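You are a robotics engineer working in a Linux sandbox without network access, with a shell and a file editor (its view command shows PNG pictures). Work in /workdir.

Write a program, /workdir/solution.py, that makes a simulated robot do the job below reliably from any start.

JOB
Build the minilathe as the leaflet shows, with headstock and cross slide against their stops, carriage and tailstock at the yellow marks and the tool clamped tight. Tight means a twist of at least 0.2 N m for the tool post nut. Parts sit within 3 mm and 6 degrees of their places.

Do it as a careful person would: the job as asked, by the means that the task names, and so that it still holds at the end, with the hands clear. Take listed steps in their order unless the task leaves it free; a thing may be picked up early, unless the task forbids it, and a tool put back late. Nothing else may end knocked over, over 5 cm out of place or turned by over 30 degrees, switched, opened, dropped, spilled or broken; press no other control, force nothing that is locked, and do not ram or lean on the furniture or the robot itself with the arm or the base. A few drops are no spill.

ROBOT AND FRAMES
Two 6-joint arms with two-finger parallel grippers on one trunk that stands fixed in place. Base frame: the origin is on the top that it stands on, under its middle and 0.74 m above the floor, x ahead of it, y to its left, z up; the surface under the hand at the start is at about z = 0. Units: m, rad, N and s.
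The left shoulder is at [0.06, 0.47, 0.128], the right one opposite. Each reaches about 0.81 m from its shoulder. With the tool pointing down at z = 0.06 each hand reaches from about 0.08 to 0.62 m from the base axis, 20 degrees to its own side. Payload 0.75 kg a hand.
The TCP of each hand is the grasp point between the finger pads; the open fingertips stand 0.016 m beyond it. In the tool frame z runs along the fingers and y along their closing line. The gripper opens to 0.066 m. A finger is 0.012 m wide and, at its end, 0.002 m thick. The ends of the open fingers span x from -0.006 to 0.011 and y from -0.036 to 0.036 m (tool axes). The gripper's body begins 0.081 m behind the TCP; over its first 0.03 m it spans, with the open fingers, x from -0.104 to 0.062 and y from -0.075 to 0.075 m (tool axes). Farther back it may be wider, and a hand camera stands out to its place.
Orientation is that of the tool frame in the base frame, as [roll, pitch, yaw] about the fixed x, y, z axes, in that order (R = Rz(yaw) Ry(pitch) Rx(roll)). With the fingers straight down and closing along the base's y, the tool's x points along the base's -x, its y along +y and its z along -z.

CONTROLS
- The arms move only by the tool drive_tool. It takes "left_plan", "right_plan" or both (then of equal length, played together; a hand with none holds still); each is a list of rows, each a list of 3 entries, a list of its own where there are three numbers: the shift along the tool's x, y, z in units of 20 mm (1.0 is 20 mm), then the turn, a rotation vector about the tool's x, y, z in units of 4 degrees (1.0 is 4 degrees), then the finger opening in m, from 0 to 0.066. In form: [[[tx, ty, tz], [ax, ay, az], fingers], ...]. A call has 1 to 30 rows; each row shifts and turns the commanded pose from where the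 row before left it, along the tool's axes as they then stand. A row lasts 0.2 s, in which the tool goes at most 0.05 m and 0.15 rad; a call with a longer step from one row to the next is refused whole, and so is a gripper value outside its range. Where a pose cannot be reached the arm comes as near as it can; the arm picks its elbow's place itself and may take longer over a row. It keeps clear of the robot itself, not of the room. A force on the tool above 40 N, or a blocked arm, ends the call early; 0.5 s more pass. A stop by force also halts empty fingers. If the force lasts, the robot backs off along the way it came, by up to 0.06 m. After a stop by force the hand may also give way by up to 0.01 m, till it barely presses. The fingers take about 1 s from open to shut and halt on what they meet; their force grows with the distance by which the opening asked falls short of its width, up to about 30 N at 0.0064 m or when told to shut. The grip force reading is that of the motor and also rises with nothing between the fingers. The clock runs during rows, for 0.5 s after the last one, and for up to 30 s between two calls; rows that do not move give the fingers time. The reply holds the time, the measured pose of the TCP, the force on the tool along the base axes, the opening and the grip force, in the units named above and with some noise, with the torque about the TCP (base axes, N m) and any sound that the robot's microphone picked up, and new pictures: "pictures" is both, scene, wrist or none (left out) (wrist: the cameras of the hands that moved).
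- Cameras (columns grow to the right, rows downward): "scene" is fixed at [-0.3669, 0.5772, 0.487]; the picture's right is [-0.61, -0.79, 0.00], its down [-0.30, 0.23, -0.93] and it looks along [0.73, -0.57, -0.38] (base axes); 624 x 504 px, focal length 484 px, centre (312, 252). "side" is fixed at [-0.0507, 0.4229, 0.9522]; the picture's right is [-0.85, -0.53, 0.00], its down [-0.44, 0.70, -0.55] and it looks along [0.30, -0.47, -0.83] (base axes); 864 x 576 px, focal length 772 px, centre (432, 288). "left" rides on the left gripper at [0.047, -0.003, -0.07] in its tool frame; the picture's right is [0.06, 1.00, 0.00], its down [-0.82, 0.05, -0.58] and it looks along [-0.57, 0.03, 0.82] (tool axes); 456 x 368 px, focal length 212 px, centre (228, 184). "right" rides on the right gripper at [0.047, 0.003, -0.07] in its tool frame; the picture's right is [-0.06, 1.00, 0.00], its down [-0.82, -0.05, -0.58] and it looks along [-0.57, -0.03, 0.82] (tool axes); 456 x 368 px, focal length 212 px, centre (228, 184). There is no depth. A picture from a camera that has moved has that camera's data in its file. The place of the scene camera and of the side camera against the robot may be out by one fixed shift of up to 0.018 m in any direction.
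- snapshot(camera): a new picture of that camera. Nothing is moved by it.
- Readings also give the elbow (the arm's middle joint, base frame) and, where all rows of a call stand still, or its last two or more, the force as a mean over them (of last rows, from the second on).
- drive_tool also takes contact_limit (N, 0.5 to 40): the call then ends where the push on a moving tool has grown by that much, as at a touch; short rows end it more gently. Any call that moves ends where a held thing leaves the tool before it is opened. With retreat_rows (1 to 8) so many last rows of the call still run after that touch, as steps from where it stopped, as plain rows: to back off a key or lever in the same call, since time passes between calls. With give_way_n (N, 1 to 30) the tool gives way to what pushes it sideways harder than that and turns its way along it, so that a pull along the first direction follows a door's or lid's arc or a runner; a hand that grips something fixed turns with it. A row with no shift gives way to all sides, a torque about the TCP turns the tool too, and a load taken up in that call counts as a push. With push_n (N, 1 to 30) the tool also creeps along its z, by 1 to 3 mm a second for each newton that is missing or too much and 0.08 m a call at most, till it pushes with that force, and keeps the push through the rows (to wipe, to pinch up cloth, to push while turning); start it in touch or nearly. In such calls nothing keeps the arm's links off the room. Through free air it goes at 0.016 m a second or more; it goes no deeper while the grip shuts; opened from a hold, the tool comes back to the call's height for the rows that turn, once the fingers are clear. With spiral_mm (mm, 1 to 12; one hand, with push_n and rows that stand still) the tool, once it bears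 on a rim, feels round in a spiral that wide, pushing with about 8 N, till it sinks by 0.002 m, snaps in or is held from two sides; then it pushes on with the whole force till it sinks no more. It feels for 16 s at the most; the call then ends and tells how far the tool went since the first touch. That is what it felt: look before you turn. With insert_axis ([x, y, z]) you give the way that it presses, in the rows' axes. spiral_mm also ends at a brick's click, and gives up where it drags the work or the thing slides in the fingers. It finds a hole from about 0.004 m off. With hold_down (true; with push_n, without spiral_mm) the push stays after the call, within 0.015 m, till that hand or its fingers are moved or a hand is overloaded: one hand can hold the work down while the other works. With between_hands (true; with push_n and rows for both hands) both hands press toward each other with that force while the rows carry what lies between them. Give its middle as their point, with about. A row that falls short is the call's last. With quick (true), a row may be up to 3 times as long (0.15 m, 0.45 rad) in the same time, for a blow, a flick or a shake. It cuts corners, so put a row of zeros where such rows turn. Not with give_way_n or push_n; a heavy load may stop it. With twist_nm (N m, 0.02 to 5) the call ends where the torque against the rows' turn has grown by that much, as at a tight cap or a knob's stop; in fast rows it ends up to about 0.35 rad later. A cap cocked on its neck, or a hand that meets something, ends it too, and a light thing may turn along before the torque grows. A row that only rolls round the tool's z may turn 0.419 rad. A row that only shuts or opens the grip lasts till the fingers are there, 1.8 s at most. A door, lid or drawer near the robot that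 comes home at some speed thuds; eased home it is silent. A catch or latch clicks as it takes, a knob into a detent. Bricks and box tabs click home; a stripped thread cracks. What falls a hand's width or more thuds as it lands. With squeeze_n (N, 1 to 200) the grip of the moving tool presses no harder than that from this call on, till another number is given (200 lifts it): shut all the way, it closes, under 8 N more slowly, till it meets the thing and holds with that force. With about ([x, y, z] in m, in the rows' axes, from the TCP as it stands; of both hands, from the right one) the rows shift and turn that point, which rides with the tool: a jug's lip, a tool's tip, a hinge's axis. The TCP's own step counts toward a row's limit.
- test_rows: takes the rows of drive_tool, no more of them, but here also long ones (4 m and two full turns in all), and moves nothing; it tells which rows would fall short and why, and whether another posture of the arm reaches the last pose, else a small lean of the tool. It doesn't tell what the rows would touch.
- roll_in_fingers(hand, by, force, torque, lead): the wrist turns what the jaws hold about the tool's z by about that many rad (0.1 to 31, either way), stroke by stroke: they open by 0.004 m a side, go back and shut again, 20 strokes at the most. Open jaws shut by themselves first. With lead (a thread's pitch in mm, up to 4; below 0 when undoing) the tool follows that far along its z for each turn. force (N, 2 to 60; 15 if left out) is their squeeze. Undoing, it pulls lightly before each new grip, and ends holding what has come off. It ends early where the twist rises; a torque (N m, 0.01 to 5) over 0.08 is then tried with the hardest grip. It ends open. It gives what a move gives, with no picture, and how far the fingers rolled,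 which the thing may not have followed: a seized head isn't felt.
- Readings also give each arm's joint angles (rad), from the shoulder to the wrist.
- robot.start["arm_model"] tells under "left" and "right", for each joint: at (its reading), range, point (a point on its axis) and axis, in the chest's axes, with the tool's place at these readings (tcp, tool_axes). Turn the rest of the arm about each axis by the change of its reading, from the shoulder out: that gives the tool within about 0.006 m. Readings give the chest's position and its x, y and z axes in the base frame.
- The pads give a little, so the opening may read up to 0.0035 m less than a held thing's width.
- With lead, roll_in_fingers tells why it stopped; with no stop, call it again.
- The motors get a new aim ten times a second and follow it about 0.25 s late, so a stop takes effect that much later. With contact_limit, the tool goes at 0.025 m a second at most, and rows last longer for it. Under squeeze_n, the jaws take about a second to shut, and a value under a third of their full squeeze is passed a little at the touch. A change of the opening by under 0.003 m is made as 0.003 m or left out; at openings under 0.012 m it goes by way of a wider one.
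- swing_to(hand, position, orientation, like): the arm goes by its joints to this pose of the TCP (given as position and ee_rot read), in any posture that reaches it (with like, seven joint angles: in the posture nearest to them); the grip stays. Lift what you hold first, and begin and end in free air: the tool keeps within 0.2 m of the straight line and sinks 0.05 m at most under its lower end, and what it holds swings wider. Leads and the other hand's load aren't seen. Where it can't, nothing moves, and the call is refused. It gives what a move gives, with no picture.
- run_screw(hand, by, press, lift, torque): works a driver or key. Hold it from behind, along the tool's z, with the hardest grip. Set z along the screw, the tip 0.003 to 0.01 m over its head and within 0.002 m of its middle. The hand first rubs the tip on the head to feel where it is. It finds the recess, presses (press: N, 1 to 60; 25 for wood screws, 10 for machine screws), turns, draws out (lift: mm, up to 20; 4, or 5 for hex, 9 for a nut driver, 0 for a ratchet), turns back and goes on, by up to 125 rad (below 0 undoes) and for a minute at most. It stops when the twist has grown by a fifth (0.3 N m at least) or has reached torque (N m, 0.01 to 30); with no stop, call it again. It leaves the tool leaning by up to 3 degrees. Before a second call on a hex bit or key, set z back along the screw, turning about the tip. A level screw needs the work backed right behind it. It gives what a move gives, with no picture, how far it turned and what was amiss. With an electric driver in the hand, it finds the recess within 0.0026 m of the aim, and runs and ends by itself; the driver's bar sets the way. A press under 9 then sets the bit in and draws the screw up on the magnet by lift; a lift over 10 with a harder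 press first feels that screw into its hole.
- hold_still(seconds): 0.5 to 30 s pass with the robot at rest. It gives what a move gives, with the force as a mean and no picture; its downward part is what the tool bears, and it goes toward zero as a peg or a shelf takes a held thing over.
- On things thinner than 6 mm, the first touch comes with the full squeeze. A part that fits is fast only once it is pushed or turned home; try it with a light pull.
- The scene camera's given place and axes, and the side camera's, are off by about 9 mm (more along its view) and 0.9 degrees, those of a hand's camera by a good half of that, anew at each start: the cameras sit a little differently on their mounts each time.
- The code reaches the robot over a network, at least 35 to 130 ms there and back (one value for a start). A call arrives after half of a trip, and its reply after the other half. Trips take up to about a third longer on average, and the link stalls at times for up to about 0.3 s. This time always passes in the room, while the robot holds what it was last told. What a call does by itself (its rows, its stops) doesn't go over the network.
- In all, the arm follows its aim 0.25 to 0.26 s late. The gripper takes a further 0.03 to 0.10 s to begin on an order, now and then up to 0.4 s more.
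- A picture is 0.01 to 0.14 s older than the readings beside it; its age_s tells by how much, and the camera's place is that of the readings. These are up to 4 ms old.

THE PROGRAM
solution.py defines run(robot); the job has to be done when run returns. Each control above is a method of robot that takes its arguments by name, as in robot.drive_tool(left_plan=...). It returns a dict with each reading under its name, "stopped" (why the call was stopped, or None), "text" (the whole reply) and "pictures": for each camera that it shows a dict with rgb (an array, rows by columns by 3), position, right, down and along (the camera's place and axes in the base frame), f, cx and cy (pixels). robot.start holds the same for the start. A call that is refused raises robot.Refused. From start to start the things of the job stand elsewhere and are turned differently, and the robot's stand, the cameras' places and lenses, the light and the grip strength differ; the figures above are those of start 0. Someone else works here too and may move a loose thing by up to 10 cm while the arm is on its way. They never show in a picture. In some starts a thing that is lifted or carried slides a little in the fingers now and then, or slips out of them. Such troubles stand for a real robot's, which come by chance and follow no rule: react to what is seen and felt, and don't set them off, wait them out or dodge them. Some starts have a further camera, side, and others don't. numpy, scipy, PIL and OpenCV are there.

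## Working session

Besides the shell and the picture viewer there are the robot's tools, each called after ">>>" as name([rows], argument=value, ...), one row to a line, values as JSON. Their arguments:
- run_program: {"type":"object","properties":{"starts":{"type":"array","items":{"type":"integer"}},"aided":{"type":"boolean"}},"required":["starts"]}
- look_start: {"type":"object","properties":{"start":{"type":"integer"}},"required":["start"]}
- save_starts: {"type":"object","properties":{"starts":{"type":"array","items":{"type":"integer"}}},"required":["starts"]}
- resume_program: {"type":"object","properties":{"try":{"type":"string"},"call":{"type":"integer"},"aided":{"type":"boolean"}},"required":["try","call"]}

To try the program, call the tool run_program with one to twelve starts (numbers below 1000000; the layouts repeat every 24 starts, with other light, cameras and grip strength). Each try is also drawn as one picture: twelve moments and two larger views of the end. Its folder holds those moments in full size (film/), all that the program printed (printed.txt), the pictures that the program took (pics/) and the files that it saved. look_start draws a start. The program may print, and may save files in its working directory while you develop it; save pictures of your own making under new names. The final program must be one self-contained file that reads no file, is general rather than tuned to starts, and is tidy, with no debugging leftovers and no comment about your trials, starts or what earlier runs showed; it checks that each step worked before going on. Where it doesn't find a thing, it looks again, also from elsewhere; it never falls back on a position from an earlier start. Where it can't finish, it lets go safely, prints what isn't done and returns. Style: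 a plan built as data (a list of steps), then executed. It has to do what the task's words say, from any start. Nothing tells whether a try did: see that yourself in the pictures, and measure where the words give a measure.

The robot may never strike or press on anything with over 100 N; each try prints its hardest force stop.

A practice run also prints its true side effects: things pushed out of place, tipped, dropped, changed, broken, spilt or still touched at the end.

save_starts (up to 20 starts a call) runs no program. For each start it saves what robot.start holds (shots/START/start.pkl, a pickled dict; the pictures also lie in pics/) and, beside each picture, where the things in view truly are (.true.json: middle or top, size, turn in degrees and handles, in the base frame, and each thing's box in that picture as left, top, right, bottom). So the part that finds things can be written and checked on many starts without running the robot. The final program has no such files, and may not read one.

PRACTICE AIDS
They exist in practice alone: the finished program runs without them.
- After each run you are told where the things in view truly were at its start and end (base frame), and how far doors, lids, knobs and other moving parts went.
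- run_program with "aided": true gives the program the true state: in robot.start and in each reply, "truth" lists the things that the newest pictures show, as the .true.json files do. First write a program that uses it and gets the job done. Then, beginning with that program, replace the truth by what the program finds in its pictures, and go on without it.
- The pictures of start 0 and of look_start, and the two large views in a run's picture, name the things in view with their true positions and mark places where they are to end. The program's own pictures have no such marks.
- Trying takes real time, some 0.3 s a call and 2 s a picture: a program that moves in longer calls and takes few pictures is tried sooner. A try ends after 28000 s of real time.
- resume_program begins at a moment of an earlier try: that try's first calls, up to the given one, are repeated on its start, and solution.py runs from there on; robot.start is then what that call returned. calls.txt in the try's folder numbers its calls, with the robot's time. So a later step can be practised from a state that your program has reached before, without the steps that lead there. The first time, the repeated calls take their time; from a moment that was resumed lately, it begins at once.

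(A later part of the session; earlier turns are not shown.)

```bash
cd /workdir && ls && wc -l src/*.py && cat src/a_geo.py
```

```text
ba.py
ba0.pkl
ba1.pkl
body.py
build.py
cal0.py
crops.py
devlib.py
dm.py
exlib.py
exp1.py
exp2.py
exp3.py
exp4.py
exp5.py
exp6.py
exp7.py
exp8.py
log0.pkl
log1.pkl
mont.py
old
pics
runs
shots
solution.py
src
start0
t1.py
t10.py
t11.py
t12.py
t13.py
t2.py
t3.py
t4.py
t5.py
t6.py
t7.py
t8.py
t9.py
tr.py
v
  213 src/a_geo.py
  136 src/c_vis.py
  131 src/d_arm.py
  480 total
"""Builds the minilathe of the leaflet with two arms and their hand cameras.

Lengths are millimetres and poses are 4 x 4 matrices throughout; only the calls to the robot use metres.
"""
from dataclasses import dataclass, field
from itertools import product

import cv2
import numpy as np

X, Y, Z = np.eye(3)
DEG = np.pi / 180


# ---------------------------------------------------------------- poses

def norm(v):
    return np.sqrt((np.asarray(v) ** 2).sum(-1))


def unit(v):
    return v / np.maximum(norm(v), 1e-12)[..., None]


def transposed(M):
    return np.swapaxes(M, -1, -2)


CROSS = np.cross(np.eye(3), np.eye(3)[:, None])


def rot(vector):
    """Rotation matrices of rotation vectors."""
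    angle = norm(vector)[..., None, None] + 1e-12
    K = np.tensordot(vector, CROSS, 1) / angle
    return np.eye(3) + np.sin(angle) * K + (1 - np.cos(angle)) * (K @ K)


def rotvec(T):
    """Rotation vectors of rotations or poses."""
    R = T[..., :3, :3]
    skew = (R - transposed(R))[..., (2, 0, 1), (1, 2, 0)] / 2
    cosine = (np.einsum("...ii", R) - 1) / 2
    axis = unit(skew)
    if np.any(cosine < -0.999):
        square = R + transposed(R) - 2 * cosine[..., None, None] * np.eye(3)
        longest = np.take_along_axis(square, norm(square).argmax(-1)[..., None, None], -2)[..., 0, :]
        longest = unit(longest) * np.where((longest * skew).sum(-1) < 0, -1, 1)[..., None]
        axis = np.where(cosine[..., None] < -0.999, longest, axis)
    return axis * np.arctan2(norm(skew), cosine)[..., None]


def pose(at=(0, 0, 0), R=np.eye(3)):
    T = np.zeros(np.broadcast_shapes(np.shape(at)[:-1], R.shape[:-2]) + (4, 4))
    T[..., :3, 3], T[..., :3, :3], T[..., 3, 3] = at, R, 1
    return T


def shift(x=0.0, y=0.0, z=0.0):
    return pose((x, y, z))


def turn(axis, degrees):
    return pose(R=rot(np.multiply.outer(degrees, axis * DEG)))


def inv(T):
    R = transposed(T[..., :3, :3])
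    return pose(-(R @ T[..., :3, 3:])[..., 0], R)


def apply(T, points):
    """One point or several under one pose or several."""
    at = T[..., None, :3, 3] if np.ndim(points) > 1 else T[..., :3, 3]
    return np.asarray(points, float) @ transposed(T[..., :3, :3]) + at


def nudge(T, step):
    """T shifted and turned about its own origin by a 6-vector in base axes."""
    return pose(T[..., :3, 3] + step[..., :3], rot(step[..., 3:]) @ T[..., :3, :3])


def gap(A, B):
    """The nudge that takes A to B."""
    return np.concatenate([B[..., :3, 3] - A[..., :3, 3], rotvec(B[..., :3, :3] @ transposed(A[..., :3, :3]))], -1)


def moved(T, by):
    return pose(T[..., :3, 3] + by, T[..., :3, :3])


def six(length, degrees):
    """A 6-vector of lengths and angles."""
    return np.r_[np.broadcast_to(length, 3), np.broadcast_to(degrees, 3) * DEG]


# ---------------------------------------------------------------- solids

# Usual colour of each material under neutral light.
MATERIALS = {
    "unknown": (120, 120, 120), "table": (135, 135, 135), "metal": (150, 150, 150), "black": (42, 42, 46),
    "hole": (15, 15, 15), "wood": (150, 112, 68), "red": (140, 22, 26), "blue": (28, 68, 150),
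    "yellow": (200, 155, 35), "brass": (160, 125, 45), "label": (195, 205, 185), "finger": (30, 30, 30),
}
MATERIAL = {name: index for index, name in enumerate(MATERIALS)}
COLOURS = np.array(list(MATERIALS.values()), np.float32)


class Solid:
    """A convex body between two polygons with equally many corners."""

    def __init__(self, material, first, second, smooth=False, edges=True):
        first, second = np.array(first, float), np.array(second, float)
        n = len(first)
        k = np.arange(n)
        after = (k + 1) % n
        self.material, self.smooth, self.edges = MATERIAL[material], smooth, edges
        self.corners = np.r_[first, second]
        self.centre = (self.corners.min(0) + self.corners.max(0)) / 2
        self.radius = norm(self.corners - self.centre).max()
        normals = np.r_[np.cross(second[after] - first, second - first[after]),
                        [np.cross(ring - ring[0], ring[after] - ring[0]).sum(0) for ring in (first, second)]]
        on_face = np.r_[(first + second + first[after] + second[after]) / 4, [first.mean(0), second.mean(0)]]
        outward = np.sign(((on_face - self.corners.mean(0)) * normals).sum(1))
        self.normals = unit(normals) * outward[:, None]
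        self.offsets = (self.corners @ self.normals.T).max(0)
        self.ends = np.r_[np.c_[k, after], np.c_[k, after] + n, np.c_[k, k + n]]
        self.sides = np.r_[np.c_[k, 0 * k + n], np.c_[k, 0 * k + n + 1], np.c_[k, (k - 1) % n]]
        self.outline_only = np.r_[np.zeros(2 * n, bool), np.full(n, smooth)]


def lift(axis, along, section):
    """3-D points of a section, given in the two other coordinates, at a place along an axis."""
    return np.insert(np.array(section, float), "xyz".index(axis), along, axis=1)


def rectangle(u, v):
    return [(u[0], v[0]), (u[1], v[0]), (u[1], v[1]), (u[0], v[1])]


def span(half):
    return (-half, half) if np.isscalar(half) else half


def taper(material, axis, along, first, second, **options):
    """A body along an axis from one rectangle to another; a lone number stands for a span about zero."""
    return Solid(material, *(lift(axis, a, rectangle(*map(span, r))) for a, r in zip(span(along), (first, second))),
                 **options)


def box(material, x, y, z, **options):
    return taper(material, "z", z, (x, y), (x, y), **options)


def rod(material, axis, along, radius, at=(0, 0), **options):
    """A cylinder, or with two radii a cone."""
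    radii = np.broadcast_to(radius, 2)
    n = 12 if radii.max() < 4.5 else 20 if radii.max() < 10 else 32
    angles = (np.arange(n) + 0.5) * 2 * np.pi / n
    circle = np.c_[np.cos(angles), np.sin(angles)] * (2 / 3 / np.cos(np.pi / n) + 1 / 3)
    return Solid(material, *(lift(axis, a, circle * r + at) for a, r in zip(span(along), radii)), smooth=True, **options)


class Shape:
    """A rigid thing made of convex solids."""

    def __init__(self, *solids):
        self.solids = solids
        self.corners = np.concatenate([s.corners for s in solids])
        self.low, self.high = self.corners.min(0), self.corners.max(0)
        self.centre = (self.low + self.high) / 2
        self.radius = norm(self.corners - self.centre).max()
        self.normals = np.concatenate([s.normals for s in solids])
        self.offsets = np.concatenate([s.offsets for s in solids])
        self.first_face = np.cumsum([0] + [len(s.normals) for s in solids])[:-1]
        first_corner = np.cumsum([0] + [len(s.corners) for s in solids])
        drawn = [i for i, s in enumerate(solids) if s.edges] or [0]
        ends = np.concatenate([solids[i].ends + first_corner[i] for i in drawn])
        along = self.corners[ends[:, 1]] - self.corners[ends[:, 0]]
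        counts = np.ceil(norm(along) / 1.2).astype(int)
        edge = np.repeat(np.arange(len(ends)), counts)
        # Marks are points closely spaced along the edges, each with the piece of edge that it stands for.
        self.mark_ends = ends[edge]
        self.mark_share = np.concatenate([(np.arange(n) + 0.5) / n for n in counts])[:, None]
        self.marks = self.corners[ends[edge, 0]] + along[edge] * self.mark_share
        self.pieces = along[edge] / counts[edge, None]
        self.sides = np.concatenate([solids[i].sides + self.first_face[i] for i in drawn])[edge]
        self.outline_only = np.concatenate([solids[i].outline_only for i in drawn])[edge]

    def distance(self, points):
        """Lower bound of the distance of points from the surface; negative inside."""
        heights = points @ self.normals.T - self.offsets
        return np.maximum.reduceat(heights, self.first_face, axis=1).min(1)

    def cast(self, eye, rays):
        """For unit rays from one point: range, normal and material of the first hit."""
        reach = np.full(len(rays), np.inf)
        normal = np.zeros((len(rays), 3))
        material = np.zeros(len(rays), int)
        for solid in self.solids:
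            to_centre = solid.centre - eye
            near = np.flatnonzero(to_centre @ to_centre - (rays @ to_centre) ** 2 < solid.radius ** 2)
            if not near.size:
                continue
            slope = rays[near] @ solid.normals.T
            t = (solid.offsets - solid.normals @ eye) / np.where(slope == 0, 1e-12, slope)
            entering = np.where(slope < 0, t, -np.inf)
            face = entering.argmax(1)
            enter = entering[np.arange(len(near)), face]
            hit = (enter > 0) & (enter < np.where(slope >= 0, t, np.inf).min(1)) & (enter < reach[near])
            near = near[hit]
            reach[near], normal[near], material[near] = enter[hit], solid.normals[face[hit]], solid.material
        return reach, normal, material
```

```bash
cd /workdir && cat src/c_vis.py src/d_arm.py
```

```text
from src.a_geo import *  # dev


# ---------------------------------------------------------------- fitting shapes to pictures

class Picture:
    """A camera picture with the best estimate T of the camera's pose."""

    def __init__(self, data):
        self.rgb = np.asarray(data["rgb"], np.float32)
        self.f, self.centre = data["f"], np.array([data["cx"], data["cy"]]) - 0.5
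        axes = np.linalg.svd(np.c_[data["right"], data["down"], data["along"]])
        self.T = pose(np.array(data["position"]) * 1000, axes[0] @ axes[2])
        self.usable = np.zeros(self.rgb.shape[:2], np.uint8)
        self.usable[3:-3, 3:-3] = 1

    def project(self, points):
        """Pixels and depths of points."""
        local = (points - self.T[:3, 3]) @ self.T[:3, :3]
        return local[..., :2] / np.maximum(local[..., 2:], 1) * self.f + self.centre, local[..., 2]

    def rays(self, pixels):
        flat = (pixels - self.centre) / self.f
        return unit(flat @ self.T[:3, :2].T + self.T[:3, 2])

    def shows(self, pixels):
        height, width = self.usable.shape
        column, row = np.clip(np.rint(pixels), 0, (width - 1, height - 1)).astype(int).T
        return self.usable[row, column].T > 0

    def may_show(self, thing):
        x, y, depth = (apply(thing.T, thing.shape.centre) - self.T[:3, 3]) @ self.T[:3, :3]
        half = self.centre / self.f
        return bool(np.all(np.abs([x, y]) - half * depth < thing.shape.radius * np.hypot(1, half)))


@dataclass(eq=False)
class Thing:
    name: str
    shape: Shape
    T: np.ndarray


def cast(things, eye, rays):
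    """Range, normal and material of what unit rays meet first: one of the things, or the table."""
    down = rays[:, 2] < -0.05
    reach = np.where(down, -eye[2] / np.minimum(rays[:, 2], -0.05), 1e4)
    normal, material = np.tile(Z, (len(rays), 1)), np.where(down, MATERIAL["table"], MATERIAL["unknown"])
    for thing in things:
        R, to_centre = thing.T[:3, :3], apply(thing.T, thing.shape.centre) - eye
        near = np.flatnonzero(to_centre @ to_centre - (rays @ to_centre) ** 2 < thing.shape.radius ** 2)
        if near.size:
            r, n, m = thing.shape.cast((eye - thing.T[:3, 3]) @ R, rays[near] @ R)
            hit = r < reach[near]
            reach[near[hit]], normal[near[hit]], material[near[hit]] = r[hit], n[hit] @ R.T, m[hit]
    return reach, normal, material


def colour_steps():
    """For each pair of materials, the direction in which the colour changes; zero where it may go either way."""
    step = COLOURS[None] - COLOURS[:, None]
    sure = norm(step) > 60
    for a, b in product(("metal", "unknown"), MATERIALS):
        if a == "unknown" or b not in ("black", "hole", "finger", "red", "blue"):
            sure[MATERIAL[a], MATERIAL[b]] = sure[MATERIAL[b], MATERIAL[a]] = False
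    return unit(step) * sure[..., None]


COLOUR_STEPS = colour_steps()


class Edges:
    """The edges that a thing should show in a picture, and how edge-like the picture is across each of them."""

    STEP = 0.5

    def __init__(self, picture, thing, scene, search, spacing=3.0):
        self.picture, self.thing = picture, thing
        shape, eye = thing.shape, picture.T[:3, 3]
        facing = (shape.normals @ apply(inv(thing.T), eye) > shape.offsets)[shape.sides]
        index = np.flatnonzero(np.where(shape.outline_only, facing[:, 0] ^ facing[:, 1], facing.any(1)))
        points = apply(thing.T, shape.marks[index])
        pixels, depth = picture.project(points)
        along = picture.project(points + shape.pieces[index] @ thing.T[:3, :3].T)[0] - pixels
        length = norm(along) * ((depth > 20) & picture.shows(pixels))
        keep = np.diff(np.floor(np.cumsum(length) / spacing), prepend=0) > 0
        index, points, pixels, along = index[keep], points[keep], pixels[keep], unit(along[keep])
        across = along[:, ::-1] * (-1, 1)

        rays = picture.rays(np.concatenate([pixels, pixels - 0.7 * across, pixels + 0.7 * across]))
        reach, normal, material = (np.stack(np.split(a, 3)) for a in cast(scene, eye, rays))
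        hits = np.stack(np.split(rays, 3)) * reach[..., None]
        flush = ((normal[1] * normal[2]).sum(1) > 0.85) & (np.abs(((hits[1] - hits[2]) * normal[1]).sum(1)) < 0.6)
        keep = (reach[0] > norm(points - eye) - 0.7) & ~(flush & (material[1] == material[2]))
        keep &= picture.shows(pixels + 2 * across) & picture.shows(pixels - 2 * across)
        self.index, self.pixels, self.across = index[keep], pixels[keep], across[keep]
        self.step = COLOUR_STEPS[material[1], material[2]][keep]
        self.trust = np.where(self.step.any(1), 1.0, np.where((material[1] == material[2])[keep], 0.4, 0.7))
        self.offsets = np.arange(-search, search + 0.1, self.STEP)
        self.strength = self.scan(along[keep]) if keep.any() else np.zeros((0, len(self.offsets)))

    def __len__(self):
        return len(self.index)

    def scan(self, along):
        """Between 0 and 1 at each offset across each edge: how much it looks like the expected edge."""
        offsets = np.arange(-3, len(self.offsets) + 3) * self.STEP + self.offsets[0]
        grid = self.pixels[:, None] + offsets[:, None] * self.across[:, None]
        colour = sum(cv2.remap(self.picture.rgb, (grid + side * along[:, None]).astype(np.float32), None,
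                               cv2.INTER_LINEAR, borderMode=cv2.BORDER_REPLICATE) for side in (-1.3, 0, 1.3)) / 3
        change = (colour[:, 4:] + colour[:, 3:-1] - colour[:, 1:-3] - colour[:, :-4]) / 2
        size = np.where(self.step.any(1)[:, None], np.einsum("nkc,nc->nk", change, self.step), norm(change))
        before, here, after = size[:, :-2], size[:, 1:-1], size[:, 2:]
        peak = (here > before) & (here >= after) & (here > 0) & self.picture.shows(grid[:, 3:-3])
        self.places = self.offsets + self.STEP * np.clip((after - before) / np.maximum(4 * here - 2 * before - 2 * after, 1e-6), -0.5, 0.5)
        contrast = here / (8 + 0.1 * colour[:, 3:-3].mean(2))
        return peak * contrast ** 2 / (1 + contrast ** 2)

    def now(self):
        """For the present poses: the points, their offsets across the edges, and the offsets' gradients."""
        picture = self.picture
        points = apply(self.thing.T, self.thing.shape.marks[self.index])
        pixels, depth = picture.project(points)
        slope = np.c_[self.across * picture.f, -((pixels - picture.centre) * self.across).sum(1)] / np.maximum(depth, 10)[:, None]
        return points, ((pixels - self.pixels) * self.across).sum(1), slope @ picture.T[:3, :3].T

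    def match(self, offsets, width):
        """How far the likeliest edge lies from each offset, and how sure it is."""
        away = self.places - offsets[:, None]
        chance = self.strength * np.exp(-0.5 * (away / width) ** 2)
        total = chance.sum(1)
        return (chance * away).sum(1) / (total + 1e-9), self.trust * total / (total + 0.25)

    def support(self):
        """The share of the edges that the picture bears out at the present poses."""
        return self.match(self.now()[1], 0.7)[1].sum() / 0.8 / max(self.trust.sum(), 1e-9)
from src.a_geo import *  # dev


# ---------------------------------------------------------------- one arm

UPPER_ARM, FOREARM, WRIST_TO_TCP = np.array([59.55, 0, 300]), 300.0, 200.0
# The part of each joint's range that is used: elbow up, and clear of the stretched elbow and wrist.
JOINT_LOW = np.array([-75, -75, 24, -135, 8, -173]) * DEG
JOINT_HIGH = np.array([75, 68, 165, 135, 124, 173]) * DEG
FLANGE = turn(Y, 90)[:3, :3]
OPEN = 66.0
# How far an aim has to lead each joint to overcome its friction, and how far each joint gives per N mm.
DEAD_BAND = np.array([0.11, 0.58, 0.36, 0.08, 0.13, 0.09]) * DEG
SAG = np.array([0, 0.135, 0.18, 0.7, 0.5, 0]) * DEG
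GIVE = DEG / np.array([1800, 4500, 4300, 440, 700, 200])
# Spread of an arm's errors: joint zeros, camera mount, place and lean of the foot, flex under its own weight.
CALIBRATION_SPREAD = np.r_[np.array([1, 0.4, 0.4, 2.5, 2.5, 2.5]) * DEG, six(3, 0.5), six((4, 4, 1.5), 0.3)[:5],
                           np.full(3, 0.15 * DEG)]


def euler(angles):
    roll, pitch, yaw = angles
    return rot(Z * yaw) @ rot(Y * pitch) @ rot(X * roll)


class Arm:
    """Kinematics, calibration and present state of one arm. Joint angles are as the right arm counts them."""

    def __init__(self, name, start):
        self.name = name
        self.side = side = 1 if name == "left" else -1
        self.shoulder = (np.array(start["arm_model"][name]["point"][1]) + start["chest position"]) * 1000
        self.signs = np.array([-side, 1, 1, -side, 1, -side])
        along = unit(np.array([-0.573, 0.034 * side, 0.819]))
        right = unit(np.cross([-0.817, 0.049 * side, -0.574], along))
        self.mount = pose((47.3, -2.8 * side, -70), np.c_[right, np.cross(along, right), along])
        self.calibration = np.zeros(len(CALIBRATION_SPREAD))
        self.read(start)
        self.aim, self.trim, self.lead = self.q, np.zeros(6), np.zeros(6)
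        self.fingers, self.load = OPEN, 0.0

    def frames(self, q):
        """Tool pose as the motors tell it, with a point on each joint's axis and the axes."""
        R = rot(q[..., None] * np.array([Z, Y, Y, X, Y, X]) - np.outer(np.arange(6) == 2, Y * np.pi / 2))
        for joint in range(1, 6):
            R[..., joint, :, :] = R[..., joint - 1, :, :] @ R[..., joint, :, :]
        elbow = self.shoulder + R[..., 1, :, :] @ UPPER_ARM
        wrist = elbow + R[..., 2, :, 0] * FOREARM
        points = np.stack(np.broadcast_arrays(self.shoulder, self.shoulder, elbow, wrist, wrist, wrist), -2)
        axes = transposed(R)[..., np.arange(6), (2, 1, 1, 0, 1, 0), :]
        return pose(wrist + WRIST_TO_TCP * R[..., 5, :, 0], R[..., 5, :, :] @ FLANGE), points, axes

    def jacobian(self, q, about=(0, 0, 0)):
        """How a point given in the tool's frame shifts, and the tool turns, with each joint."""
        T, points, axes = self.frames(q)
        return transposed(np.concatenate([np.cross(axes, apply(T, about)[..., None, :] - points), axes], -1))

    def weight_torque(self, q):
        """Torque of the arm's own weight on each joint, N m."""
        T, points, axes = self.frames(q)
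        shoulder, elbow, wrist = np.moveaxis(points[..., 1:4, :], -2, 0)
        centres = np.stack([0.3 * shoulder + 0.7 * elbow, (elbow + wrist) / 2, apply(T, (-10, 0, -110))], -2)
        levers = (centres[..., None, :, :] - points[..., None, :]) / 1000
        torques = 7.7 * (levers[..., 0] * axes[..., 1:2] - levers[..., 1] * axes[..., :1])
        return (torques * (np.arange(6)[:, None] <= (1, 2, 5))).sum(-1)

    def errors(self, q, calibration):
        """What has to be added to the joint readings, and the pose that takes the told foot to the true one."""
        c, zero = calibration, 0 * calibration[..., :1]
        flex = np.concatenate([zero, zero, c[..., 17:], zero], -1) * self.weight_torque(q)
        return c[..., :6] + flex, nudge(pose(self.shoulder), np.concatenate([c[..., 12:17], zero], -1)) @ pose(-self.shoulder)

    def tool(self, q=None, calibration=None):
        """True pose of the tool."""
        q = self.q if q is None else q
        offsets, foot = self.errors(q, self.calibration if calibration is None else calibration)
        return foot @ self.frames(q + offsets)[0]

    def eye(self, calibration=None):
        """True pose of the hand camera in the tool's frame."""
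        return nudge(self.mount, (self.calibration if calibration is None else calibration)[..., 6:12])

    def camera(self, q=None, calibration=None):
        return self.tool(q, calibration) @ self.eye(calibration)

    def solve(self, T, margin=0.0):
        """Joint readings at which the tool is truly at T; not a number where the arm can't get there."""
        T = inv(self.errors(self.q, self.calibration)[1]) @ T
        x, y, z = np.moveaxis(T[..., :3, 3] - WRIST_TO_TCP * T[..., :3, 2] - self.shoulder, -1, 0)
        out, upper, kink = np.hypot(x, y), norm(UPPER_ARM), np.arctan2(UPPER_ARM[0], UPPER_ARM[2])
        reach, waist = np.clip(np.hypot(out, z), 20, upper + FOREARM - 0.1), np.arctan2(y, x)
        shoulder = np.arctan2(out, z) - kink - np.arccos((upper ** 2 + reach ** 2 - FOREARM ** 2) / (2 * upper * reach))
        elbow = np.pi + kink - np.arccos((upper ** 2 + FOREARM ** 2 - reach ** 2) / (2 * upper * FOREARM))
        forearm = rot(Z * waist[..., None]) @ rot(Y * (shoulder + elbow - np.pi / 2)[..., None])
        M = transposed(forearm) @ T[..., :3, :3] @ FLANGE.T
        q = np.stack([waist, shoulder, elbow, np.arctan2(M[..., 1, 0], -M[..., 2, 0]),
                      np.arccos(np.clip(M[..., 0, 0], -1, 1)), np.arctan2(M[..., 0, 1], M[..., 0, 2])], -1)
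        q = q - self.errors(q, self.calibration)[0]
        return np.where(((q > JOINT_LOW + margin) & (q < JOINT_HIGH - margin)).all(-1)[..., None], q, np.nan)

    def read(self, reply):
        """Takes the readings of a reply; the fine position reading sharpens the coarse joint angles."""
        name = self.name
        q = np.array(reply[name + "_joint angles"])[[0, 1, 3, 4, 5, 6]] * self.signs
        told = pose(np.array(reply[name + "_position"]) * 1000, euler(reply[name + "_ee_rot"]))
        weights = 1 / six(0.07, 0.06)
        J = self.jacobian(q) * weights[:, None]
        self.q = q + np.linalg.solve(J.T @ J + np.eye(6) / 0.0006 ** 2, J.T @ (gap(self.frames(q)[0], told) * weights))
        self.width = reply[name + "_gripper_width"] * 1000
        self.force = np.array(reply[name + "_force"])

    def aim_for(self, q, lead=0.0):
        """The aim that brings the joints to q; lead is, for each, the way that it moves there: 1, -1 or 0."""
        sag = SAG * self.weight_torque(q) - self.jacobian(q)[..., 2, :] * self.load * GIVE
        return q - sag - self.trim + DEAD_BAND * lead

    def rows(self, aims, pace=1.0):
        """Rows that lead the commanded pose through joint aims, and the aim that each row ends at."""
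        path = [self.aim]
        for aim in aims:
            count = excess = 1
            while excess >= 1:
                count = int(np.ceil(count * excess))
                part = np.linspace(path[-1], aim, count + 1)
                poses = self.frames(part)[0]
                steps = gap(poses[:-1], poses[1:])
                excess = max(norm(steps[:, :3]).max() / 42, norm(steps[:, 3:]).max() / 0.14) / pace
            path += list(part[1:])
        poses = self.frames(np.array(path))[0]
        steps = inv(poses[:-1]) @ poses[1:]
        return [[(s[:3, 3] / 20).tolist(), (rotvec(s) / (4 * DEG)).tolist(), self.fingers / 1000] for s in steps], path[1:]
```

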